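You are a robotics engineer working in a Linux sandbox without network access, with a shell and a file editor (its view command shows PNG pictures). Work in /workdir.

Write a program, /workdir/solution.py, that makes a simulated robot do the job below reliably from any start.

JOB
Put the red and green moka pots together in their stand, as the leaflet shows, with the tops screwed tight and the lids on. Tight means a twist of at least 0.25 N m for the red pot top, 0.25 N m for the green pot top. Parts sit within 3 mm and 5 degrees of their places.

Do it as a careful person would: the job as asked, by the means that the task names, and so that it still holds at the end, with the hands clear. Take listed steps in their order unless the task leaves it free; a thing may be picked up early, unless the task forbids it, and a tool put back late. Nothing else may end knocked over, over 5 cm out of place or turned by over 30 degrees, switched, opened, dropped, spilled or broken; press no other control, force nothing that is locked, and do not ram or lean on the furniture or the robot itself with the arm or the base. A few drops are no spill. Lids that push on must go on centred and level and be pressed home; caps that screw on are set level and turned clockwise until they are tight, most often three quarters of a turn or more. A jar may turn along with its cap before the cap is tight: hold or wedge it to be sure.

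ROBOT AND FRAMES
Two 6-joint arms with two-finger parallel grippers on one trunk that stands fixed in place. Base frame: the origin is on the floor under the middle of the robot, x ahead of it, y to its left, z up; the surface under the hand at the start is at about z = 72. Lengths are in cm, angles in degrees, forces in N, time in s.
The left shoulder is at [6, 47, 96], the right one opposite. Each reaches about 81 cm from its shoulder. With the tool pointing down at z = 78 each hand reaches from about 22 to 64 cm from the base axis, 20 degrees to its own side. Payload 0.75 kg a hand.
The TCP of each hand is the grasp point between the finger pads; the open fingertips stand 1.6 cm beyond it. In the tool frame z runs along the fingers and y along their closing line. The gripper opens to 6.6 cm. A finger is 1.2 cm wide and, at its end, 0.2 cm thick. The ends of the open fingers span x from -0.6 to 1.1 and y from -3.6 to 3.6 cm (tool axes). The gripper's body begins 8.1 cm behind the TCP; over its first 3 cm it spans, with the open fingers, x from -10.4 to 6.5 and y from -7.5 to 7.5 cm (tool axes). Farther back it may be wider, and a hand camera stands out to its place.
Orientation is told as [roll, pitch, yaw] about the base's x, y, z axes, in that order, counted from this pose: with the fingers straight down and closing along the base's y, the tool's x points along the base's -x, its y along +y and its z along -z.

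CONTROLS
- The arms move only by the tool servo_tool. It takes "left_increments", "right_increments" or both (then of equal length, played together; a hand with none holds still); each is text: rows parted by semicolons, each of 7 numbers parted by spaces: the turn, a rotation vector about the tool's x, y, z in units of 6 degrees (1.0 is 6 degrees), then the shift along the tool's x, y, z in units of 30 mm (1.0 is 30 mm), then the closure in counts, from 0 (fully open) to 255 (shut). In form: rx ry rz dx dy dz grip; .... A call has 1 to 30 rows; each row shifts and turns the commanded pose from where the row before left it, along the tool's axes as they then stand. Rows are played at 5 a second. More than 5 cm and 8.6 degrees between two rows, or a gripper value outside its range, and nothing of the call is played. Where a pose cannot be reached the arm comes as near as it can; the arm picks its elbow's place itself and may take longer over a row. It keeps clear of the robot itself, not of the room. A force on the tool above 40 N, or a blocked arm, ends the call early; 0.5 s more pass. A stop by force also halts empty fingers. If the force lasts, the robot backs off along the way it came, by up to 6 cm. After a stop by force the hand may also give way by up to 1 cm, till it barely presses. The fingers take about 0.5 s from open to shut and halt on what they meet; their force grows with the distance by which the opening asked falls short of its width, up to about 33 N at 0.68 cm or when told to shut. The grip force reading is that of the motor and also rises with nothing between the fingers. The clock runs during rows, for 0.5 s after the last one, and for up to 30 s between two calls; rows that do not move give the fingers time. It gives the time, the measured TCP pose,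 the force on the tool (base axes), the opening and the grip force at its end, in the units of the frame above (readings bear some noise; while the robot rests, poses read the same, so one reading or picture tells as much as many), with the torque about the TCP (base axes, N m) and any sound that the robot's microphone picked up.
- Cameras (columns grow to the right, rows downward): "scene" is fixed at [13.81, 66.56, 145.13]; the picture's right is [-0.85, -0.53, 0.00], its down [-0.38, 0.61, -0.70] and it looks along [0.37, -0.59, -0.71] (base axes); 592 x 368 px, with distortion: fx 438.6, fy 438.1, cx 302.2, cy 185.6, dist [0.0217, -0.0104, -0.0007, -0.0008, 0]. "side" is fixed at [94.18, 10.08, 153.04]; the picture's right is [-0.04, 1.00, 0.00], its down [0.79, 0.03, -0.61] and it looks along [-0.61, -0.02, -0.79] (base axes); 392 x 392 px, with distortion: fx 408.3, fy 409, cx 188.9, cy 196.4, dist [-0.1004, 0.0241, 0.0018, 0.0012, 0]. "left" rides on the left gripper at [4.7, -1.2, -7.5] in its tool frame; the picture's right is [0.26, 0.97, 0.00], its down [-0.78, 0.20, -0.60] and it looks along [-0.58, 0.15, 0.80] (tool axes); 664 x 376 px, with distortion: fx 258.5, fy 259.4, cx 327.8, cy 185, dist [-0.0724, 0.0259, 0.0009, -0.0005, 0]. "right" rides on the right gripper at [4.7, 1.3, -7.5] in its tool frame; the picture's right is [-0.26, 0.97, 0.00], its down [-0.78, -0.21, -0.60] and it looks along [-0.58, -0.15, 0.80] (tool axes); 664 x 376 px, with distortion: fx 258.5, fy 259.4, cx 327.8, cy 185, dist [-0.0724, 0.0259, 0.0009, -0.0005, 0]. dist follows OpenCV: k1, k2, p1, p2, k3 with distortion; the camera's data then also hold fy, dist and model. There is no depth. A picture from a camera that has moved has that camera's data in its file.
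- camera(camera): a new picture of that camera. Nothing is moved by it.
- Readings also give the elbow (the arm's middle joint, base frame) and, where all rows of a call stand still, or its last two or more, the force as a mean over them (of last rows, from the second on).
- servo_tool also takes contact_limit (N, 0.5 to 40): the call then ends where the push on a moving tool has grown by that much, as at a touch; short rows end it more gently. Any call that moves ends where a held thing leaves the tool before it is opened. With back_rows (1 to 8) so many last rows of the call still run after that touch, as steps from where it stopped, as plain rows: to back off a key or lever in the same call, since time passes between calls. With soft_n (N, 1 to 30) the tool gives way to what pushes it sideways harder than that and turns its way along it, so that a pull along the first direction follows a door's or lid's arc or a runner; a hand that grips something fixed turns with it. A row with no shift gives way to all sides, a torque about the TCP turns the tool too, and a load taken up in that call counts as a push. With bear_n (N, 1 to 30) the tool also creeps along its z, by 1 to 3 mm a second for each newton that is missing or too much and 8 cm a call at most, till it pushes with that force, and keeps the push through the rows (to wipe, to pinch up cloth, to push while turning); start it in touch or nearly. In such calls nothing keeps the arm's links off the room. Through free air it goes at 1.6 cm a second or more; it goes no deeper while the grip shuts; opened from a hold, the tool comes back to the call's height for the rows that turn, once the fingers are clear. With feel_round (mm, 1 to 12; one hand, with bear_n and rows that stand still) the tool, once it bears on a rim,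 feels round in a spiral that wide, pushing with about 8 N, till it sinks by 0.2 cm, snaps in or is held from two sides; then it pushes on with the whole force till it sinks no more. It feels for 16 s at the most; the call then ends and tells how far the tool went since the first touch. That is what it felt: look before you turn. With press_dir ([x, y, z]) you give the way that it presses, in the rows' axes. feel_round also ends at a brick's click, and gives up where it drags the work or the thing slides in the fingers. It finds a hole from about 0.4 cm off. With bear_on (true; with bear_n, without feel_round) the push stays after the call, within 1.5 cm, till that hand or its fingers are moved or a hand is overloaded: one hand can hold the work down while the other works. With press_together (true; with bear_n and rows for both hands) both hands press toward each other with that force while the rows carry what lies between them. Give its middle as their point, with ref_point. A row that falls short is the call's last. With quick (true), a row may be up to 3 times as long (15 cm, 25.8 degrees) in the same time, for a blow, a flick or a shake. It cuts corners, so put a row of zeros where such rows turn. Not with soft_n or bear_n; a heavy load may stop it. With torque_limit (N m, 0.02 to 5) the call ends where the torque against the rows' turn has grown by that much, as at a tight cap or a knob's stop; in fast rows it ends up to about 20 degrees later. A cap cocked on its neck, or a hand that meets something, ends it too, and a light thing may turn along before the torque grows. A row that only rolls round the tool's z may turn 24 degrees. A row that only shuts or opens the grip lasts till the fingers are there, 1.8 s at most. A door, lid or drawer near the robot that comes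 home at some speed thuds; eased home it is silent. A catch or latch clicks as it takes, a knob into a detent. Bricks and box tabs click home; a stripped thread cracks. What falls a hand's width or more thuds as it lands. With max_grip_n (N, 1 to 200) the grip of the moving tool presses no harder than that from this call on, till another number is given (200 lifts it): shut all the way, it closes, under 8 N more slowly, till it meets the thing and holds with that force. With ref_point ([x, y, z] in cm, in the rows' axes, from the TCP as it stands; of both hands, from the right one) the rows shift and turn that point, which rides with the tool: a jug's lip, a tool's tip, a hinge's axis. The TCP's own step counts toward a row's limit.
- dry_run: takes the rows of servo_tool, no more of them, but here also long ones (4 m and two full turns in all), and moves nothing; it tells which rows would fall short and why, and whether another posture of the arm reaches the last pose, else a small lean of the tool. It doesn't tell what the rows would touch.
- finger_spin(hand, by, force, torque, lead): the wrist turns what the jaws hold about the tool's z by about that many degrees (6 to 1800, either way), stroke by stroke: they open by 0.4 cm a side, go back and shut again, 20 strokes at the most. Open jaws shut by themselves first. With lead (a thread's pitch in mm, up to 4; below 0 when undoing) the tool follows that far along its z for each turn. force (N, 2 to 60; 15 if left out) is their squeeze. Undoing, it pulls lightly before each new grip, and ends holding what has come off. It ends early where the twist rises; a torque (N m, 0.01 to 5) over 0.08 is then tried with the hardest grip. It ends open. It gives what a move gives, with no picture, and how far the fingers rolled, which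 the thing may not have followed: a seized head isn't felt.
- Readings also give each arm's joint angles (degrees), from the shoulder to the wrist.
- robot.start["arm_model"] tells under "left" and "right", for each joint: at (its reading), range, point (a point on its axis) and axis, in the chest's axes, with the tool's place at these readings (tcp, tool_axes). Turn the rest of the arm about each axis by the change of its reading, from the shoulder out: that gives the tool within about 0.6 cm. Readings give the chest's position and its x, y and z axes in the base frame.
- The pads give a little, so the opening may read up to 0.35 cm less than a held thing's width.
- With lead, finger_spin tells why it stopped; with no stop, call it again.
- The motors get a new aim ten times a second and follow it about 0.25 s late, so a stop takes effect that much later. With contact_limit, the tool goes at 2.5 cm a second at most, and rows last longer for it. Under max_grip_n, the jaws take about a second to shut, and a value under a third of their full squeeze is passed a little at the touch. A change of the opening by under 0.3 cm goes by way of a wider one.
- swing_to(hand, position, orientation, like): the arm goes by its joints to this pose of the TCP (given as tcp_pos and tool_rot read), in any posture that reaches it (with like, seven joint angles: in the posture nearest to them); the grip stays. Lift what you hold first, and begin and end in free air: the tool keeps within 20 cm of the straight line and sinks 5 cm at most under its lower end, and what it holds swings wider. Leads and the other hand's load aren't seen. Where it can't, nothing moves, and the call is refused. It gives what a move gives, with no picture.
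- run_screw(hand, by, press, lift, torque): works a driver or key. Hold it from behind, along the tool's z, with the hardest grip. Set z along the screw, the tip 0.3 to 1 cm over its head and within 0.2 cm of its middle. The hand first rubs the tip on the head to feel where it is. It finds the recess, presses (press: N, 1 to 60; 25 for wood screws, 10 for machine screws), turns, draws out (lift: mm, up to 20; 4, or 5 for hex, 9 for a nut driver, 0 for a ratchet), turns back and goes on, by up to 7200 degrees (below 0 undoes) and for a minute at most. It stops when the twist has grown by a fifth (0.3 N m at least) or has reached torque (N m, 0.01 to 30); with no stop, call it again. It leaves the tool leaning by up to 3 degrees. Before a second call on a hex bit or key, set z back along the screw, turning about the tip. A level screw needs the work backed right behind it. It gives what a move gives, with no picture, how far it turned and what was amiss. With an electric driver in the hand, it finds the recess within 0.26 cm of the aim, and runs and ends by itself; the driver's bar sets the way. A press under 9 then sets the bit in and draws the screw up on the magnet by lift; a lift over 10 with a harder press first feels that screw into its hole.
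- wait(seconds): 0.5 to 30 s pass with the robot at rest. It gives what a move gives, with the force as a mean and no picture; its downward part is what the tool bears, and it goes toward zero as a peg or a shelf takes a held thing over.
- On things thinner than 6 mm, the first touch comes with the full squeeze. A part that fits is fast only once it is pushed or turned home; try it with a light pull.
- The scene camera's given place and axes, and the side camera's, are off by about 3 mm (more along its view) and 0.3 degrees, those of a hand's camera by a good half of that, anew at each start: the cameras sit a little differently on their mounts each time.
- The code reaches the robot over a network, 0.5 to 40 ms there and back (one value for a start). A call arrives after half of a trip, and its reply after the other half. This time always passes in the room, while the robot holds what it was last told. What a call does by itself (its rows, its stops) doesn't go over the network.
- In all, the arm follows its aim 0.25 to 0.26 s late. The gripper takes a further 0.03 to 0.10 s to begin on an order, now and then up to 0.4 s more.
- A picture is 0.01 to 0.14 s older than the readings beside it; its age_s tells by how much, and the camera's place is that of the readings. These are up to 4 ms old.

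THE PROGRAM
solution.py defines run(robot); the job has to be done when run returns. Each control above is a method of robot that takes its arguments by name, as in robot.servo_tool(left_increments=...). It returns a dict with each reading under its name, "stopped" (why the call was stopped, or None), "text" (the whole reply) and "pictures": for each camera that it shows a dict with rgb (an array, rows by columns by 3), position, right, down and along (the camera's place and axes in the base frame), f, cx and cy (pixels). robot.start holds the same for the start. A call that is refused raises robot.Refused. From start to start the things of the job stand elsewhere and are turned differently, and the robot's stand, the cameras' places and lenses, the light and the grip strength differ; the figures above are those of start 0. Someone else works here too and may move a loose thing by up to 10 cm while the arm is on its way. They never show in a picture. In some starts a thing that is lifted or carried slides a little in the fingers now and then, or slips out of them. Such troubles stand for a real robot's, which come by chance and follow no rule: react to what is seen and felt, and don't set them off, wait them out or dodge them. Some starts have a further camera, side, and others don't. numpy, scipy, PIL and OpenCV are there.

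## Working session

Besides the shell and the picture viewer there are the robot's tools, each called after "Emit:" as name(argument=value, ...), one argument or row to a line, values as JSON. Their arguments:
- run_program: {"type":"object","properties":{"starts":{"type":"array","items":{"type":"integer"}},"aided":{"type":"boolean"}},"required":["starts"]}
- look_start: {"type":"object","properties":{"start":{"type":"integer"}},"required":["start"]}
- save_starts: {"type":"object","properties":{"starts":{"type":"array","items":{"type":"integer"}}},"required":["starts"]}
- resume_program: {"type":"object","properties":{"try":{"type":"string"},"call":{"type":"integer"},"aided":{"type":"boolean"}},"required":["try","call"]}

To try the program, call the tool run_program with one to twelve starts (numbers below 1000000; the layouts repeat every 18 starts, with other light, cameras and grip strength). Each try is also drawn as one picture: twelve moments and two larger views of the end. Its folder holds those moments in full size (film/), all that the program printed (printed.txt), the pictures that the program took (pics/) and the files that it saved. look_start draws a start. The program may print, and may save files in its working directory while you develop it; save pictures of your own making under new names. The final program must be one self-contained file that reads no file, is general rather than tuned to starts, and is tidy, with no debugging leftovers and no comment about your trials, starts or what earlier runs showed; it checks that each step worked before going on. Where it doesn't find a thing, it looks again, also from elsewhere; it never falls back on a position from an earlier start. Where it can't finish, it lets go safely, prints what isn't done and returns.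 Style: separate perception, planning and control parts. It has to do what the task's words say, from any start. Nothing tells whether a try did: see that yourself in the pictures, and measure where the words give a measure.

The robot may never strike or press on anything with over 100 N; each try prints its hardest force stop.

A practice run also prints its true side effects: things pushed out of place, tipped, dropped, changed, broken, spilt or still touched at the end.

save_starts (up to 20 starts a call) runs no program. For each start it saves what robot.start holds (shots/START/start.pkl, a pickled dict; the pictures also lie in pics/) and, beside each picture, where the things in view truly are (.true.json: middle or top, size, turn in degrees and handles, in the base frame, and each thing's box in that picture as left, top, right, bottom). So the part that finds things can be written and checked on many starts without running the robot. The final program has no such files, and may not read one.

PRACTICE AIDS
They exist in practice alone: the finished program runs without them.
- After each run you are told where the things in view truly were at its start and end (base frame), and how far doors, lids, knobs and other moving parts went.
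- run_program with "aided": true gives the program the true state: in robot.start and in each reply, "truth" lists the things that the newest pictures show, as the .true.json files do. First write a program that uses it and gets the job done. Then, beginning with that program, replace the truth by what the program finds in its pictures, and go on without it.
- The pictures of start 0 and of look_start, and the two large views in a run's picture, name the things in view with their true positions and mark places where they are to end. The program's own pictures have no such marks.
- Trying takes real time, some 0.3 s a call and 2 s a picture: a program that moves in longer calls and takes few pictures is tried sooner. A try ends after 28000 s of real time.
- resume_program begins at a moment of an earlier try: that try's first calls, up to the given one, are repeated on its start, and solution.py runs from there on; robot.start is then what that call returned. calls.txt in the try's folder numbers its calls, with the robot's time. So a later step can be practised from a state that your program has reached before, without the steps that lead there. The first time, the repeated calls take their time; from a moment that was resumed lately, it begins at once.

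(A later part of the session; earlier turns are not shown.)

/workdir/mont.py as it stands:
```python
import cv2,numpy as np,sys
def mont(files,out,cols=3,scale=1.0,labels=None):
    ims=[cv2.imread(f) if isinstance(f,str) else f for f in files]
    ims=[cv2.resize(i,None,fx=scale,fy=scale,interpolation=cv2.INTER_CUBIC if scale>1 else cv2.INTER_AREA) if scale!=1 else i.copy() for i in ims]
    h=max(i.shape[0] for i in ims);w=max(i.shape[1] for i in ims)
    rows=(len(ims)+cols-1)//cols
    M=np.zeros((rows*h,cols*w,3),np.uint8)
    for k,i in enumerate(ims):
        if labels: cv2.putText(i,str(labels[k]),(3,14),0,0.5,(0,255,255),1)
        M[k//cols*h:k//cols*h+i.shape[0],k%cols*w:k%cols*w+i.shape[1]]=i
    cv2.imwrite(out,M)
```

```bash
cd /workdir && cat exp/dbg.py exp/j1.py exp/go.py && echo ------- && cat exp/hf6.py && echo ------ && cat exp/fv.py && echo ----- && cat exp/sub.py && ls exp runs | head -150
```

```text
import pickle,time
np.set_printoptions(precision=2,suppress=True,linewidth=200)
class Rec:
    """records pictures and truth"""
    limit,most,t0=3600,2100,time.time()
    def __init__(s,robot):
        s.r=robot;s.start=robot.start;s.Refused=robot.Refused;s.last=dict(robot.start);s.log=[];s.truth={};s.tag='';s.n=0;s.note(robot.start);s.f=open('trace.txt','w')
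    def note(s,r):
        for t in (r.get('truth') or []): s.truth[t['name']]=t
    def __getattr__(s,name):
        def f(**k):
            if time.time()-s.t0>s.limit or s.n>s.most: raise SystemError('dev limit')
            r=getattr(s.r,name)(**k);s.last.update(r);s.note(r);s.n+=1
            if name!='camera':
                d='left' if ('left_increments' in k or k.get('hand')=='left') else 'right'
                s.f.write(f"{s.n} {name} {d} rows {k.get(d+'_increments','').count(';')+1} { {a:b for a,b in k.items() if not a.endswith('increments')} } p {r.get(d+'_tcp_pos')} rot {r.get(d+'_tool_rot')} F {r.get(d+'_contact_force')} M {r.get(d+'_moment')} w {r.get(d+'_grip_width')} {r.get(d+'_finger_force')} {[l for l in r['text'].split(chr(10)) if not l.startswith(('left','right','chest','time','stops so'))]}\n");s.f.flush()
            if name=='camera': s.log.append(dict(tag=s.tag,n=s.n,cam=k['camera'],pic=r['pictures'][k['camera']],truth=dict(s.truth),read={k:v for k,v in s.last.items() if k not in('pictures','text','truth')}))
            return r
        return f
    def save(s,**k): pickle.dump(dict(log=s.log,model=s.start.get('arm_model'),**k),open('log.pkl','wb'))
def tr(R,*ns):
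    for n in ns:
        t=R.truth[n];print('   truth',n,t['centre'],'yaw',t['yaw'],'tilt',t['tilt'],t['foot_top_z'])
def show(A,tag):
    L=A.readings;d=A.side;P=A.pose
    print(tag,'#',A.robot.n,'p',P.point,'rpy',Rotation.from_matrix(P.axes@TOOL_DOWN).as_euler('xyz',degrees=True).round(1),'F',L[d+'_contact_force'],'M',L[d+'_moment'],'w',L[d+'_grip_width'],L[d+'_finger_force'],[l[:150] for l in L['text'].split('\n') if not l.startswith(('left','right','chest','time','stops so'))] or '')
CALX={'left':np.array([0.27,0.48,-0.33,-1.76,1.48,1.54,0.14,0.03,0.11,0.11,-0.28,-0.03]),'right':np.array([0.67,0.26,0,-1.15,-0.38,0.73,-0.08,0.08,-0.02,0.01,-0.11,-0.01])}
def arms0(robot):
    R=Rec(robot);rd=dict(robot.start)
    if 'arm_model' not in rd: rd['arm_model']=pickle.load(open('/workdir/shots/0/start.pkl','rb'))['arm_model']
    out=[]
    for s in('left','right'):
        A=Arm(R,rd,s);x=CALX[s].copy();x[:6]=rad(x[:6]);x[9:]=rad(x[9:]);A.calibration.values=x;out.append(A)
    return R,*out
DEBUG=[]
# dev wrapper: records pictures, fits, truth and job states
import time,traceback,copy,os,sys
NAMES={('boiler','large'):'large boiler',('boiler','small'):'small boiler',('funnel','large'):'large filled funnel',('funnel','small'):'small filled funnel',('gasket','large'):'large gasket',('gasket','small'):'small gasket',('plate','large'):'large filter plate',('plate','small'):'small filter plate',('top','large'):'red pot top',('top','small'):'green pot top',('lid','large'):'red pot lid',('lid','small'):'green pot lid'}
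G={'fits':[]};LOG=open('log.txt','w')
def log(*a): print(*a,file=LOG,flush=True)
def tfoot(thing):
    T=G['R'].truth;n=NAMES[thing.shape.kind,thing.shape.size] if thing.shape else 'pot stand'
    if n not in T: return None,None
    t=T[n];c=at_height(t['centre'],t['foot_top_z'][0])
    return (c+1.6*level(rad(t['yaw'])) if thing.shape and thing.shape.kind=='top' else c),t
_fit=fit_outline
def fit_outline(*a,**k):
    G.setdefault('all',[]).append(_fit(*a,**k));return G['all'][-1]
_measure=measure
def measure(view,thing,*a,**k):
    prior=thing.pose;G['all']=[];r=_measure(view,thing,*a,**k);f=next((x for x in G['all'] if x.pose is r),None) or max(G['all'],key=lambda x:x.support);c,t=tfoot(thing);who=sys._getframe(1).f_code.co_name;who2=sys._getframe(2).f_code.co_name
    i=len(G['R'].log)-1
    G['fits'].append(dict(kw=k,pic=i,who=who,who2=who2,key=thing.shape and (thing.shape.kind,thing.shape.size),prior=(prior.point,prior.axes),fit=(f.pose.point,f.pose.axes),support=f.support,seen=f.seen,free=np.packbits(view.free>.5),cal=G['job'].arms[view.side].calibration.values.copy()))
    log('  [%d #%d] %s/%s %s'%(i,G['R'].n,who2,who,thing),f.pose.point,'d',f.pose.point-prior.point,'tilt',deg(f.pose.axes[:2,2]).round(1),'sup %.2f seen %.2f'%(f.support,f.seen),'' if r else 'NONE','' if c is None else '| true %s off %s t%s y%s'%(c.round(1),f.pose.point-c,t['tilt'],t['yaw']))
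    return r
def state(job):
    b=job.bench;P=lambda p:(p.point,p.axes);h=job.hold
    return dict(arms={s:(a.calibration.values,a.command,a.command_known,a.closure) for s,a in job.arms.items()},side=job.arm.side,board=P(b.board.pose),stand=P(b.stand.pose),parts={(s.kind,s.size):P(p.pose) for s,p in b.parts.items()},placed=[(s.kind,s.size) for s in b.placed],tight=[(s.kind,s.size) for s in job.tight],aimed=[(s.kind,s.size) for s in job.screwed],home=job.stand_home,drags=job.drags,hold=h and ((h.part.shape.kind,h.part.shape.size),dict(vars(h.move)),P(h.grasp)),model=job.readings['arm_model'])
def restore(job,S):
    for s,a in job.arms.items(): a.calibration.values,a.command,a.command_known,a.closure=S['arms'][s]
    job.arm=job.arms[S['side']]
    job.bench=b=Bench(Thing(BOARD_OUTLINE,Pose(*S['board'])),Thing(STAND_OUTLINE,Pose(*S['stand'])),{SHAPES[k]:Thing(Outline.rings(SHAPES[k].rings),Pose(*p),SHAPES[k]) for k,p in S['parts'].items()})
    b.placed={SHAPES[k] for k in S['placed']};job.tight={SHAPES[k] for k in S['tight']};job.screwed={SHAPES[k] for k in S.get('aimed',[])};job.stand_home=S['home'];job.drags=S['drags']
    job.planner=Planner({s:a.chain for s,a in job.arms.items()},b)
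    if S['hold']:
        k,m,g=S['hold'];job.hold=Hold(b.parts[SHAPES[k]],Move(**m),Pose(*g),job.arm.opening,job.arm.look());job.measure_hold(job.hold.view)
def wrapm(cls,name,before=None,after=None):
    f=getattr(cls,name)
    def g(s,*a,**k):
        n=G['R'].n
        if before: before(s,*a,**k)
        r=f(s,*a,**k)
        if after: after(s,n,r,*a,**k)
        return r
    g.__code__=g.__code__.replace(co_name=name);setattr(cls,name,g)
def brief(A):
    L=A.readings;d=A.side;P=A.pose
    return 'p %s F %s M %s w %s %s'%(P.point,L[d+'_contact_force'],L[d+'_moment'],L[d+'_grip_width'],L[d+'_finger_force'])
def b_step(job):
    n=G['R'].n+G['n0'];G['states'][n]=copy.deepcopy(state(job));log('== step at call',n,'t %.0f real %.0f'%(job.readings['time_s'],time.time()-G['t0']))
    if G.get('stop') and G['stop'](job): raise Impasse('dev stop')
wrapm(Job,'step',b_step)
wrapm(Job,'recover',lambda j,s,c:log('!! SETBACK',c,s,'| lost',s.lost))
wrapm(Planner,'move',after=lambda p,n,m,part:log('pick',part,m and '%s lean %.0f yaw %.0f->%.0f cost %.1f spot %s'%(m.side,deg(m.lean),deg(m.pick_yaw),deg(m.place_yaw),m.cost,m.spot)))
wrapm(Job,'drag_stand',lambda j,s:log('drag',s))
wrapm(Arm,'settle',after=lambda A,n,r,goal,tip=(0,0,0),**k:log('  settle',r,G['R'].n-n,A.error(goal,tip)[:3],deg(A.error(goal,tip)[3:])))
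wrapm(Arm,'sink',after=lambda A,n,r,goal,tip=(0,0,0),**k:log('  sink left %.2f'%r,G['R'].n-n,A.error(goal,tip)[:2],brief(A)))
def b_rise(A,*a,**k): G['p']=A.pose.point
wrapm(Arm,'rise',b_rise,lambda A,n,r,*a,**k:log('  rise',G['R'].n-n,A.pose.point-G['p'],r or ''))
wrapm(Arm,'set_opening',after=lambda A,n,r,*a,**k:log('  grip',a,brief(A),r or ''))
def b_roll(A,*a,**k): G['room']=A.roll_room
wrapm(Arm,'roll',b_roll,lambda A,n,r,ang,*a,**k:log('  roll %.0f did %.0f'%(deg(ang),deg(G['room']-A.roll_room)),k,'#',G['R'].n,brief(A),'tilt %.1f'%deg(A.pose.tilt),(r or '')[:90]))
wrapm(Arm,'press',after=lambda A,n,r,f:log('  press',f,G['R'].n-n,brief(A),'tilt %.1f'%deg(A.pose.tilt)))
wrapm(Job,'measure_hold',after=lambda j,n,r,v:log('    grasp',j.hold.grasp.point,deg(j.hold.grasp.axes[:2,2]).round(1)))
_run=run
def dev_run(robot,resume=None,stop=None):
    R=G['R']=Rec(robot);G.update(states={},t0=time.time(),n0=0,stop=stop)
    init=Job.__init__
    if resume:
        S=pickle.load(open('/workdir/runs/%s/states.pkl'%resume[0],'rb'))[resume[1]];G['n0']=resume[1];R.start=dict(R.start,arm_model=S['model'])
        Job.first_survey=lambda job:restore(job,S)
    def init2(job,r): init(job,r);G['job']=job
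    Job.__init__=init2
    try: _run(R)
    except Exception: traceback.print_exc(file=sys.stdout)
    finally:
        print('calls',R.n,'pics',len(R.log),'t',R.last['time_s'],'real %.0f'%(time.time()-G['t0']))
        pickle.dump(G['states'],open('states.pkl','wb'));R.save(fits=G['fits'])
def run(robot): dev_run(robot)
-------
from hf3 import *
F=collect(sys.argv[1:],lambda f:f['support']<.72 or f['who']=='measure_base');out=[]
for f in F:
    k=dict(f['kw']);t=thing_of(f)
    if f['who']=='measure_hold': k['askew']=True
    if f['who']=='measure_base': k['span']=1.2;t=as_seated(f['view'],t)
    r,x=M(f,t,**k);out.append((norm(err(f,x.pose)),x.support,deg(x.pose.tilt)-f['t']['tilt']))
E,S,T=np.array(out).T
print(len(F),'err med %.3f 90%% %.3f'%(np.median(E),np.quantile(E,.9)),'sup med %.2f'%np.median(S),[(f['run'],f['pic'],f['who'][-4:],f['key'][0],float(round(e,2)),float(round(s,2)),int(tt)) for f,e,s,tt in zip(F,E,S,T) if e>.22 or s<.5 or abs(tt)>2.5])
------
"""show logged fits: fv.py RUN pic[:k] ..."""
from off import *
import glob
def loadfits(run):
    d=glob.glob(f'/workdir/runs/{run}*')[0];D=pickle.load(open(d+'/log.pkl','rb'));return D
def fview(D,f,mask=True):
    v=view_of(D['log'][f['pic']],D['model'],f['cal'])
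    if mask: v.free=np.unpackbits(f['free'])[:v.free.size].reshape(v.free.shape).astype(np.float32)
    return v
def thing_of(f,which='prior'):
    sh=f['key'] and SHAPES[f['key']];return Thing(Outline.rings(sh.rings) if sh else STAND_OUTLINE,Pose(*f[which]),sh)
if __name__=='__main__':
    D=loadfits(sys.argv[1]);ims=[];lab=[]
    for a in sys.argv[2:]:
        p,k=(list(map(int,a.split(':')))+[0])[:2];f=[f for f in D['fits'] if f['pic']==p][k];v=fview(D,f);t=thing_of(f,'fit')
        o=Outline(t.outline.points[::2],t.outline.tangents[::2]);o=Outline(o.points[v.sees(t.pose.to_world(o.points))],None)
        ims.append(cv2.resize(draw(v,o,t.pose,3,half=85 if t.shape else 170),(510,510)));lab.append(f'{a} {t} {f["support"]:.2f}')
    mont(ims,'/workdir/v/m.png',min(3,len(ims)),1,lab)
-----
import os
os.chdir('/workdir')
def sub(f,a,b,n=1):
    s=open(f).read(); assert s.count(a)>=1,(f,a); open(f,'w').write(s.replace(a,b) if n==0 else s.replace(a,b,n))
def between(f,a,b,new):
    s=open(f).read(); i=s.index(a); j=s.index(b,i) if b else len(s); open(f,'w').write(s[:i]+new+s[j:])
exp:
a2.py
a3.py
a4.py
ba.py
bend.py
bias.py
cal.py
d2.py
d3.py
dbg.py
det.py
det2.py
det3.py
dims.py
dist.py
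e1.py
e10.py
e11.py
e12.py
e13.py
e2.py
e3.py
e4.py
e5.py
e6.py
e7.py
e8.py
e9.py
ev.py
fin.py
fing.py
fit.py
fv.py
gaps.py
geo.py
go.py
h5.py
hf.py
hf2.py
hf3.py
hf4.py
hf5.py
hf6.py
j1.py
k1.py
k2.py
k3.py
lib0.py
lib1.py
lib2.py
logm.py
ls1.py
off.py
pba.py
pl2.py
plan.py
prof.py
pv.py
q1.py
q2.py
q3.py
q4.py
refit.py
rel.py
s1.py
s2.py
side.py
side2.py
sub.py
sup.py
tilt1.py
tilt2.py
tq.py
tq2.py
tw.py
vis.py

runs:
003_start0
004_start0
004_start2
004_start5
005_start0
006_start0
007_start0
008_start0
009_start0
010_start0
011_start0
012_start0
013_start0
014_start0
015_start0
016_start0
017_start0
018_start0
018_start1
018_start2
018_start3
018_start4
018_start5
018_start6
018_start7
018_start8
019_start10
019_start11
019_start12
019_start13
019_start14
019_start15
019_start16
019_start17
019_start21
019_start9
020_start16
021_start0
021_start34
022_start0
023_start16
023_start2
024_start36
024_start38
024_start39
024_start52
025_start36
025_start38
025_start39
025_start52
026_start36
026_start38
026_start39
026_start40
026_start41
026_start52
027_start54
027_start55
027_start56
027_start57
027_start58
027_start59
027_start60
027_start61
027_start62
028_start72
028_start73
028_start74
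028_start75
028_start76
028_start77
```

```bash
cd /workdir; for d in runs/032_* runs/033_*; do echo "== $d"; grep -h -E "Setback|Stopped|Not done|Both" $d/printed.txt | head -20; done
```

```text
== runs/032_start110
Setback: the small boiler didn't go in
Setback: the small boiler didn't go in
Setback: the small boiler didn't go in
Setback: the small boiler didn't go in
Setback: the small boiler didn't go in
Setback: the small gasket didn't go in
Setback: the small gasket didn't go in
Both pots are put together.
== runs/032_start111
Both pots are put together.
== runs/032_start112
Both pots are put together.
== runs/032_start113
Setback: the small top didn't go in
Setback: the small top didn't go in
Setback: the large top isn't where it was
Both pots are put together.
== runs/032_start114
Setback: the large boiler doesn't sit right
Setback: the large boiler slipped in the fingers
Both pots are put together.
== runs/032_start115
Setback: the large gasket didn't go in
Setback: the small gasket didn't go in
Setback: the small gasket didn't go in
Setback: the small gasket didn't go in
Setback: the large lid isn't where it was
Stopped: the large lid can't be found
Not done: the large lid isn't in its place; the small lid isn't in its place
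== runs/032_start116
Both pots are put together.
== runs/032_start117
Setback: the large boiler slipped in the fingers
Both pots are put together.
== runs/032_start118
Setback: the small gasket didn't go in
Both pots are put together.
== runs/032_start119
Setback: the large top slipped in the fingers
Both pots are put together.
== runs/033_start110
Setback: the small boiler didn't go in
Setback: the large gasket didn't go in
Setback: the large gasket didn't go in
Both pots are put together.
== runs/033_start112
Setback: the large boiler doesn't sit right
Setback: the large boiler didn't go in
Both pots are put together.
== runs/033_start113
Setback: the small boiler slipped in the fingers
Both pots are put together.
== runs/033_start114
Both pots are put together.
== runs/033_start115
Setback: the large boiler doesn't sit right
Setback: the large boiler doesn't sit right
Both pots are put together.
== runs/033_start117
Setback: the small top slipped in the fingers
Both pots are put together.
== runs/033_start118
Setback: the large funnel slipped in the fingers
Setback: the large funnel isn't where it was
Setback: the large funnel isn't where it was
Stopped: the large funnel can't be found
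Not done: the large funnel isn't in its place; the large gasket isn't in its place; the large plate isn't in its place; the large top isn't in its place; the large lid isn't in its place; the small funnel isn't in its place; the small gasket isn't in its place; the small plate isn't in its place; the small top isn't in its place; the small lid isn't in its place
== runs/033_start119
Both pots are put together.
```

```bash
cd /workdir && ls runs/032_start115 && ls runs/032_start115/pics | tail -70 | tr '\n' ' ' && tail -5 runs/032_start115/calls.txt | cut -c1-400 && cat runs/032_start115/pics/$(ls runs/032_start115/pics | grep json | tail -1) && cat exp/off.py exp/hf3.py exp/hf.py
```

```text
calls.txt
film
film.png
pics
printed.txt
solution.py
387_left.json 387_left.png 389_left.json 389_left.png 399_left.json 399_left.png 406_left.json 406_left.png 425_left.json 425_left.png 446_left.json 446_left.png 481_left.json 481_left.png 484_left.json 484_left.png 486_left.json 486_left.png 495_left.json 495_left.png 501_left.json 501_left.png 525_left.json 525_left.png 555_left.json 555_left.png 557_left.json 557_left.png 565_left.json 565_left.png 573_left.json 573_left.png 596_left.json 596_left.png 600_right.json 600_right.png 610_right.json 610_right.png 618_right.json 618_right.png 639_right.json 639_right.png 642_left.json 642_left.png 657_left.json 657_left.png 665_left.json 665_left.png 701_left.json 701_left.png 703_left.json 703_left.png 747_left.json 747_left.png 788_left.json 788_left.png 849_left.json 849_left.png 896_left.json 896_left.png 899_right.json 899_right.png 915_right.json 915_right.png 923_right.json 923_right.png 955_right.json 955_right.png 958_left.json 958_left.png 1308 1379.6 s servo_tool
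1309 1379.7 s camera
1310 1383.4 s servo_tool
1311 1383.4 s camera
1312 1388.5 s servo_tool
{"position": [44.35, -1.4, 97.12], "right": [-0.8586, -0.5123, 0.0174], "down": [-0.412, 0.7099, 0.5711], "along": [-0.305, 0.4832, -0.8207], "f": 258.5, "cx": 327.8, "cy": 185.0, "fy": 259.4, "dist": [-0.0724, 0.0259, 0.0009, -0.0005, 0], "model": "radial", "age_s": 0.026}"""offline: load the core + a log, rebuild views"""
import sys,pickle
sys.path.insert(0,'/workdir')
from mont import mont
exec(''.join(open('/workdir/'+f).read() for f in open('/workdir/src/ORDER').read().split()+['exp/dbg.py']))
class Fake:
    def __init__(s,l): s.l=l
    def camera(s,camera): return {'pictures':{camera:s.l['pic']}}
def view_of(l,model,cal=None):
    rd=dict(l['read']);rd['arm_model']=model
    A=Arm(Fake(l),rd,l['cam']);x=CALX[l['cam']].copy();x[:6]=rad(x[:6]);x[9:]=rad(x[9:]);A.calibration.values=x if cal is None else cal
    return A.look()
def load(run):
    D=pickle.load(open(f'/workdir/runs/{run}/log.pkl','rb'));m=D['model'] or pickle.load(open('/workdir/shots/0/start.pkl','rb'))['arm_model']
    return D['log'],m
def draw(v,outl,pose,scale=3,crop=None,half=110):
    im=cv2.resize(v.rgb[:,:,::-1],None,fx=scale,fy=scale,interpolation=cv2.INTER_CUBIC)
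    px=v.project(pose.to_world(outl.points))
    for p in px: cv2.circle(im,tuple(((p+.5)*scale-.5).round().astype(int)),1,(0,255,0),-1)
    c=(px.mean(0) if crop is None else np.array(crop))*scale
    im=cv2.copyMakeBorder(im,*[half*scale]*4,cv2.BORDER_CONSTANT);c=c.astype(int)
    return im[c[1]:c[1]+2*half*scale,c[0]:c[0]+2*half*scale]

NAMES={('boiler','large'):'large boiler',('boiler','small'):'small boiler',('funnel','large'):'large filled funnel',('funnel','small'):'small filled funnel',('gasket','large'):'large gasket',('gasket','small'):'small gasket',('plate','large'):'large filter plate',('plate','small'):'small filter plate',('top','large'):'red pot top',('top','small'):'green pot top',('lid','large'):'red pot lid',('lid','small'):'green pot lid'}
def foot(T,key):
    t=T[NAMES[key]];c=at_height(t['centre'],t['foot_top_z'][0])
    return c+1.6*level(rad(t['yaw'])) if key[0]=='top' else c
from hf import *
import hf,off,time
F=collect(sys.argv[1:],lambda f:f['support']<.72)
ALL=[];_f=off.fit_outline
def ff(*a,**k): ALL.append(_f(*a,**k));return ALL[-1]
off.fit_outline=ff
def M(f,thing,**k):
    ALL.clear();r=off.measure(f['view'],thing,**k);x=next((x for x in ALL if x.pose is r),None) or max(ALL,key=lambda x:x.support);return r,x
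if __name__=='__main__':
  for ask in (0,1):
    t=time.time();out=[]
    for f in F:
        k=dict(f['kw'])
        if ask and f['who']=='measure_hold': k['askew']=True
        r,x=M(f,thing_of(f),**k);out.append((norm(err(f,x.pose)),x.support,deg(x.pose.tilt)-f['t']['tilt']))
    E,S,T=np.array(out).T
    print(ask,len(F),'%.2fs'%((time.time()-t)/len(F)),'err med %.3f 90%% %.3f'%(np.median(E),np.quantile(E,.9)),'sup med %.2f'%np.median(S),[(f['run'],f['pic'],f['who'][-4:],f['key'][0],float(round(e,2)),float(round(s,2)),int(tt)) for f,e,s,tt in zip(F,E,S,T) if e>.22 or s<.5 or abs(tt)>2.5])
"""collect logged fits with truth mapped into the calibrated frame"""
from fv import *
def tpose(T,key):
    t=T[NAMES[key]];sh=SHAPES[key];c=np.array(t['centre'],float)
    if key[0]=='top': c=c+1.6*level(rad(t['yaw']))
    return c,t   # centre of bounding box
def collect(runs,sel):
    out=[]
    for r in runs:
      for d in sorted(glob.glob(f'/workdir/runs/{r}*')):
        try: D=pickle.load(open(d+'/log.pkl','rb'))
        except Exception: continue
        F=[f for f in D['fits'] if f['key'] and NAMES[f['key']] in D['log'][f['pic']]['truth']]
        for f in F:
            f['tc'],f['t']=tpose(D['log'][f['pic']]['truth'],f['key']);f['side']=D['log'][f['pic']]['cam']
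            f['fc']=Pose(*f['fit']).to_world([0,0,SHAPES[f['key']].height/2])
        G=[f for f in F if f['support']>.6]
        X=lambda f:np.r_[1,(f['tc']-[42,10,78])/20,0.3*(f['side']=='left')-.15]
        A=np.array([X(f) for f in G]);B=np.array([f['fc']-f['tc'] for f in G]);w=np.ones(len(G))
        for _ in range(8):
            M=np.linalg.solve((A.T*w)@A+np.diag([0,.1,.1,.3,.1]),(A.T*w)@B);w=1/(1+(norm(A@M-B,axis=1)/.12)**2)
        for f in F:
            if sel(f):
                f['ref']=f['tc']+X(f)@M;f['run']=d.split('start')[1];f['view']=fview(D,f);out.append(f)
    return out
def err(f,pose): return pose.to_world([0,0,SHAPES[f['key']].height/2])-f['ref']
if __name__=='__main__':
    F=collect(sys.argv[1:],lambda f:True)
    groups=collections.defaultdict(list)
    for f in F: groups[f['who'],f['key'][0]].append(f)
    for k,g in sorted(groups.items()):
        E=np.array([err(f,Pose(*f['fit'])) for f in g]);s=np.array([f['support'] for f in g]);e=norm(E[:,:2],axis=1)
        print(k,len(g),'sup med %.2f min %.2f'%(np.median(s),s.min()),'xy med %.2f 90%% %.2f'%(np.median(e),np.quantile(e,.9)),'z %.2f+-%.2f'%(np.median(E[:,2]),E[:,2].std()),[(f['run'],f['pic'],round(x,2),round(f['support'],2)) for f,x in zip(g,norm(E,axis=1)) if x>.3])
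```

```bash
cd /workdir && grep -h -E "pick (large|small) lid|/pick .* lid|let_go .* lid" runs/033_start115/log.txt runs/033_start110/log.txt runs/031_start10[0-3]/log.txt | cut -c1-200
```

```text
pick large lid left lean 0 yaw -30->-41 cost 0.0 spot None
  [84 #1092] step/pick large lid [37.79 28.85 73.13] d [0.03 0.13 0.  ] tilt [0.7 0.3] sup 0.98 seen 0.87  | true [38.5 28.7 73.2] off [-0.71  0.15 -0.07] t0 y139.0
  [87 #1132] put_in_place/let_go large lid [42.73 15.61 86.36] d [-0.07  0.1   0.15] tilt [1.  0.1] sup 0.87 seen 0.92  | true [43.3 15.4 86.4] off [-0.57  0.21 -0.04] t0 y128.0
pick small lid left lean 18 yaw -68->-50 cost 1.4 spot None
  [88 #1134] step/pick small lid [ 30.49 -12.2   73.14] d [0.02 0.16 0.01] tilt [0.1 0.3] sup 0.88 seen 1.00  | true [ 31.  -12.3  73.2] off [-0.51  0.1  -0.06] t0 y-108.0
  [91 #1171] put_in_place/let_go small lid [42.22  3.6  84.56] d [-0.08  0.02  0.14] tilt [1.  0.1] sup 0.87 seen 1.00  | true [42.8  3.4 84.6] off [-0.58  0.2  -0.04] t0 y-90.0
pick large lid left lean 0 yaw -41->-41 cost 0.0 spot None
  [92 #1173] step/pick large lid [42.77 15.6  86.34] d [ 0.03 -0.01  0.12] tilt [0.6 0.2] sup 0.91 seen 0.84  | true [43.3 15.4 86.4] off [-0.53  0.2  -0.06] t0 y128.0
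pick small lid left lean 9 yaw -50->-50 cost 0.3 spot None
  [93 #1175] step/pick small lid [42.24  3.59 84.51] d [-0.   -0.01  0.1 ] tilt [0.8 0.2] sup 0.81 seen 0.95  | true [42.8  3.4 84.6] off [-0.56  0.19 -0.09] t0 y-90.0
pick large lid left lean 12 yaw -62->-63 cost 4.1 spot [32.19 -4.64 73.04]
  [85 #1138] step/pick large lid [42.45 14.4  73.03] d [0.1  0.13 0.02] tilt [ 0.7 -0.1] sup 0.97 seen 0.93  | true [41.8 14.1 73.2] off [ 0.65  0.3  -0.17] t0 y-177.0
  [88 #1177] put_aside/let_go large lid [32.21 -4.74 73.18] d [ 0.07 -0.06  0.14] tilt [0.7 0.3] sup 0.96 seen 1.00  | true [31.5 -5.  73.2] off [ 0.71  0.26 -0.02] t0 y-178.0
pick large lid right lean 0 yaw 108->48 cost 0.3 spot None
  [89 #1180] step/pick large lid [32.22 -4.82 73.12] d [ 0.01 -0.09 -0.06] tilt [0.5 0.5] sup 0.98 seen 0.90  | true [31.5 -5.  73.2] off [ 0.72  0.18 -0.08] t0 y-178.0
  [92 #1222] put_in_place/let_go large lid [40.44 -7.68 86.24] d [-0.04 -0.03  0.1 ] tilt [0.6 0.2] sup 0.97 seen 0.83  | true [39.7 -7.9 86.4] off [ 0.74  0.22 -0.16] t0 y123.0
pick small lid right lean 21 yaw -5->55 cost 2.8 spot None
  [93 #1224] step/pick small lid [ 31.31 -21.7   73.12] d [0.1  0.14 0.07] tilt [0.2 0.3] sup 0.90 seen 1.00  | true [ 30.5 -21.9  73.2] off [ 0.81  0.2  -0.08] t0 y-173.0
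  [96 #1266] put_in_place/let_go small lid [41.92  4.43 84.42] d [-0.17 -0.19  0.08] tilt [0.6 0.5] sup 0.92 seen 1.00  | true [41.3  4.2 84.6] off [ 0.62  0.23 -0.18] t0 y-112.0
pick large lid right lean 0 yaw 48->48 cost 0.0 spot None
  [97 #1268] step/pick large lid [40.47 -7.66 86.23] d [-0.57 -0.04  0.09] tilt [0.6 0.1] sup 0.91 seen 0.93  | true [39.7 -7.9 86.4] off [ 0.77  0.24 -0.17] t0 y123.0
pick small lid left lean 6 yaw -50->-50 cost 0.1 spot None
  [98 #1271] step/pick small lid [42.    4.48 84.41] d [0.06 0.05 0.07] tilt [0.6 0.3] sup 0.80 seen 0.95  | true [41.3  4.2 84.6] off [ 0.7   0.28 -0.19] t0 y-112.0
  [101 #1315] put_in_place/let_go small lid [42.01  4.43 84.44] d [-0.06 -0.04  0.1 ] tilt [0.8 0.3] sup 0.89 seen 1.00  | true [41.3  4.1 84.6] off [ 0.71  0.33 -0.16] t0 y-112.0
pick large lid left lean 0 yaw -20->-41 cost 0.0 spot None
  [92 #1069] step/pick large lid [30.92 38.18 73.21] d [-0.03  0.04 -0.01] tilt [0.4 0.1] sup 0.96 seen 0.85  | true [31.  37.9 73.2] off [-0.08  0.28  0.01] t0 y-152.0
  [95 #1112] put_in_place/let_go large lid [41.55 16.96 86.37] d [-0.03  0.03  0.05] tilt [0.5 0.2] sup 0.89 seen 0.92  | true [41.4 16.5 86.4] off [ 0.15  0.46 -0.03] t0 y-173.0
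pick small lid left lean 15 yaw -71->-49 cost 0.9 spot None
  [96 #1114] step/pick small lid [ 26.81 -11.79  73.27] d [ 0.05 -0.15  0.05] tilt [0.3 0.3] sup 0.88 seen 0.97  | true [ 26.4 -12.   73.2] off [0.41 0.21 0.07] t0 y67.0
  [99 #1155] put_in_place/let_go small lid [42.05  4.92 84.58] d [-0.14  0.11  0.06] tilt [0.6 0.5] sup 0.87 seen 0.91  | true [41.8  4.5 84.6] off [ 0.25  0.42 -0.02] t0 y90.0
pick large lid left lean 0 yaw -40->-40 cost 0.0 spot None
  [100 #1157] step/pick large lid [41.56 16.95 86.34] d [-0.   -0.01  0.01] tilt [0.4 0.2] sup 0.90 seen 0.86  | true [41.4 16.5 86.4] off [ 0.16  0.45 -0.06] t0 y-173.0
pick small lid left lean 6 yaw -49->-49 cost 0.1 spot None
  [101 #1159] step/pick small lid [42.06  4.9  84.56] d [ 0.01 -0.03  0.04] tilt [0.2 0.4] sup 0.87 seen 0.94  | true [41.8  4.5 84.6] off [ 0.26  0.4  -0.04] t0 y90.0
pick large lid left lean 0 yaw -9->-32 cost 0.0 spot None
  [79 #1032] step/pick large lid [33.95 42.64 73.22] d [-0.03  0.04  0.07] tilt [ 0.6 -0.1] sup 0.97 seen 0.89  | true [33.9 42.9 73.2] off [ 0.05 -0.26  0.02] t0 y-44.0
  [82 #1069] put_in_place/let_go large lid [45.51 22.8  86.36] d [-0.15  0.08  0.11] tilt [0.9 0.3] sup 0.95 seen 0.91  | true [45.5 23.1 86.4] off [ 0.01 -0.3  -0.04] t0 y-66.0
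pick small lid left lean 9 yaw -59->-42 cost 0.3 spot None
  [83 #1071] step/pick small lid [36.77 -4.71 73.27] d [ 0.07 -0.13  0.12] tilt [-0.1  0.4] sup 0.92 seen 0.95  | true [36.9 -4.3 73.2] off [-0.13 -0.41  0.07] t0 y160.0
  [86 #1110] put_in_place/let_go small lid [45.15 10.97 84.55] d [-0.15  0.19  0.1 ] tilt [0.7 0.4] sup 0.90 seen 0.93  | true [45.1 11.3 84.6] off [ 0.05 -0.33 -0.05] t0 y176.0
pick large lid left lean 0 yaw -32->-32 cost 0.0 spot None
  [87 #1112] step/pick large lid [45.53 22.78 86.34] d [ 0.43 -0.17  0.09] tilt [0.7 0.2] sup 0.94 seen 0.82  | true [45.5 23.1 86.4] off [ 0.03 -0.32 -0.06] t0 y-66.0
pick small lid left lean 0 yaw -43->-42 cost 0.0 spot None
  [88 #1114] step/pick small lid [45.16 10.96 84.55] d [ 0.01 -0.01  0.1 ] tilt [0.5 0.3] sup 0.92 seen 0.92  | true [45.1 11.3 84.6] off [ 0.06 -0.34 -0.05] t0 y176.0
pick large lid left lean 0 yaw -28->-44 cost 0.0 spot None
  [81 #1037] step/pick large lid [35.51 31.29 73.06] d [0.05 0.12 0.01] tilt [-0.4 -0. ] sup 0.88 seen 0.83  | true [36.  31.1 73.2] off [-0.49  0.19 -0.14] t0 y109.0
  [84 #1075] put_in_place/let_go large lid [40.46 14.03 86.26] d [-0.11  0.09  0.09] tilt [-0.2  0.3] sup 0.84 seen 0.89  | true [40.8 13.8 86.4] off [-0.34  0.23 -0.14] t0 y94.0
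pick small lid right lean 15 yaw 52->55 cost 0.9 spot None
  [85 #1078] step/pick small lid [ 31.67 -14.17  73.07] d [ 0.02  0.24 -0.03] tilt [-0.1  0.1] sup 0.85 seen 0.91  | true [ 31.8 -14.5  73.2] off [-0.13  0.33 -0.13] t0 y30.0
  [88 #1126] put_in_place/let_go small lid [40.18  2.12 84.42] d [-0.07 -0.1   0.06] tilt [-0.2  0.3] sup 0.83 seen 1.00  | true [40.4  1.8 84.6] off [-0.22  0.32 -0.18] t0 y33.0
pick large lid left lean 0 yaw -44->-44 cost 0.0 spot None
  [89 #1129] step/pick large lid [40.49 13.99 86.21] d [ 0.04 -0.05  0.05] tilt [0.1 0.3] sup 0.78 seen 0.77  | true [40.8 13.8 86.4] off [-0.31  0.19 -0.19] t0 y94.0
pick small lid left lean 9 yaw -53->-52 cost 0.3 spot None
  [90 #1131] step/pick small lid [40.26  2.02 84.41] d [ 0.08 -0.1   0.05] tilt [-0.   0.1] sup 0.81 seen 0.93  | true [40.4  1.8 84.6] off [-0.14  0.22 -0.19] t0 y33.0
pick large lid left lean 0 yaw -26->-40 cost 0.0 spot None
  [87 #1023] step/pick large lid [29.18 35.79 73.43] d [0.03 0.1  0.05] tilt [0.5 0.2] sup 1.00 seen 0.88  | true [29.5 35.4 73.2] off [-0.32  0.39  0.23] t0 y-91.0
  [90 #1061] put_in_place/let_go large lid [39.38 19.34 86.64] d [-0.11  0.06  0.12] tilt [0.7 0.4] sup 0.95 seen 0.91  | true [39.6 18.9 86.4] off [-0.22  0.44  0.24] t0 y-102.0
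pick small lid left lean 12 yaw -68->-49 cost 0.7 spot None
  [91 #1063] step/pick small lid [ 29.06 -10.25  73.44] d [-0.04  0.09  0.04] tilt [-0.1  0.5] sup 0.95 seen 0.96  | true [ 29.1 -10.5  73.2] off [-0.04  0.25  0.24] t0 y-91.0
  [94 #1105] put_in_place/let_go small lid [39.9   7.3  84.86] d [-0.08  0.12  0.15] tilt [0.7 0.3] sup 0.92 seen 1.00  | true [40.1  6.9 84.6] off [-0.2   0.4   0.26] t0 y-72.0
pick large lid left lean 0 yaw -40->-40 cost 0.0 spot None
  [95 #1107] step/pick large lid [39.39 19.34 86.6 ] d [-0.   -0.01  0.09] tilt [0.5 0.2] sup 0.92 seen 0.88  | true [39.6 18.9 86.4] off [-0.21  0.44  0.2 ] t0 y-102.0
pick small lid left lean 0 yaw -49->-49 cost 0.0 spot None
  [96 #1109] step/pick small lid [39.93  7.26 84.8 ] d [ 0.02 -0.04  0.09] tilt [0.2 0.3] sup 0.89 seen 0.91  | true [40.1  6.9 84.6] off [-0.17  0.36  0.2 ] t0 y-72.0
```

```bash
cd /workdir && ls runs/032_start115/pics | grep png | sort -n | tail -62 | tr '\n' ' '; cat mont.py
```

```text
1042_left.png 1093_left.png 1145_left.png 1181_left.png 1184_left.png 1193_left.png 1199_left.png 1222_left.png 1224_left.png 1233_left.png 1240_left.png 1270_left.png 1272_left.png 1273_left.png 1275_left.png 1277_left.png 1280_left.png 1282_left.png 1284_left.png 1286_left.png 1288_left.png 1290_left.png 1292_left.png 1294_left.png 1296_left.png 1298_left.png 1300_left.png 1302_left.png 1304_left.png 1307_right.png 1309_right.png 1311_right.png 1313_right.png 1315_right.png 1317_right.png 1319_right.png 1322_right.png 1324_right.png 1326_right.png 1328_right.png 1330_right.png 1332_right.png 1334_right.png 1336_right.png 1338_right.png 1340_right.png 1342_right.png 1344_right.png 1346_right.png 1348_right.png 1350_right.png 1353_left.png 1355_left.png 1357_left.png 1359_left.png 1361_left.png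 1364_left.png 1366_left.png 1368_left.png 1370_left.png 1372_left.png 1374_left.png import cv2,numpy as np,sys
def mont(files,out,cols=3,scale=1.0,labels=None):
    ims=[cv2.imread(f) if isinstance(f,str) else f for f in files]
    ims=[cv2.resize(i,None,fx=scale,fy=scale,interpolation=cv2.INTER_CUBIC if scale>1 else cv2.INTER_AREA) if scale!=1 else i.copy() for i in ims]
    h=max(i.shape[0] for i in ims);w=max(i.shape[1] for i in ims)
    rows=(len(ims)+cols-1)//cols
    M=np.zeros((rows*h,cols*w,3),np.uint8)
    for k,i in enumerate(ims):
        if labels: cv2.putText(i,str(labels[k]),(3,14),0,0.5,(0,255,255),1)
        M[k//cols*h:k//cols*h+i.shape[0],k%cols*w:k%cols*w+i.shape[1]]=i
    cv2.imwrite(out,M)
```

```bash
cd /workdir && python3 -c "
from mont import mont
ids=['1222_left','1270_left','1272_left','1275_left','1277_left','1280_left']
mont(['runs/032_start115/pics/%s.png'%i for i in ids],'v/m.png',2,1,ids)"
```

```text
(no output)
```

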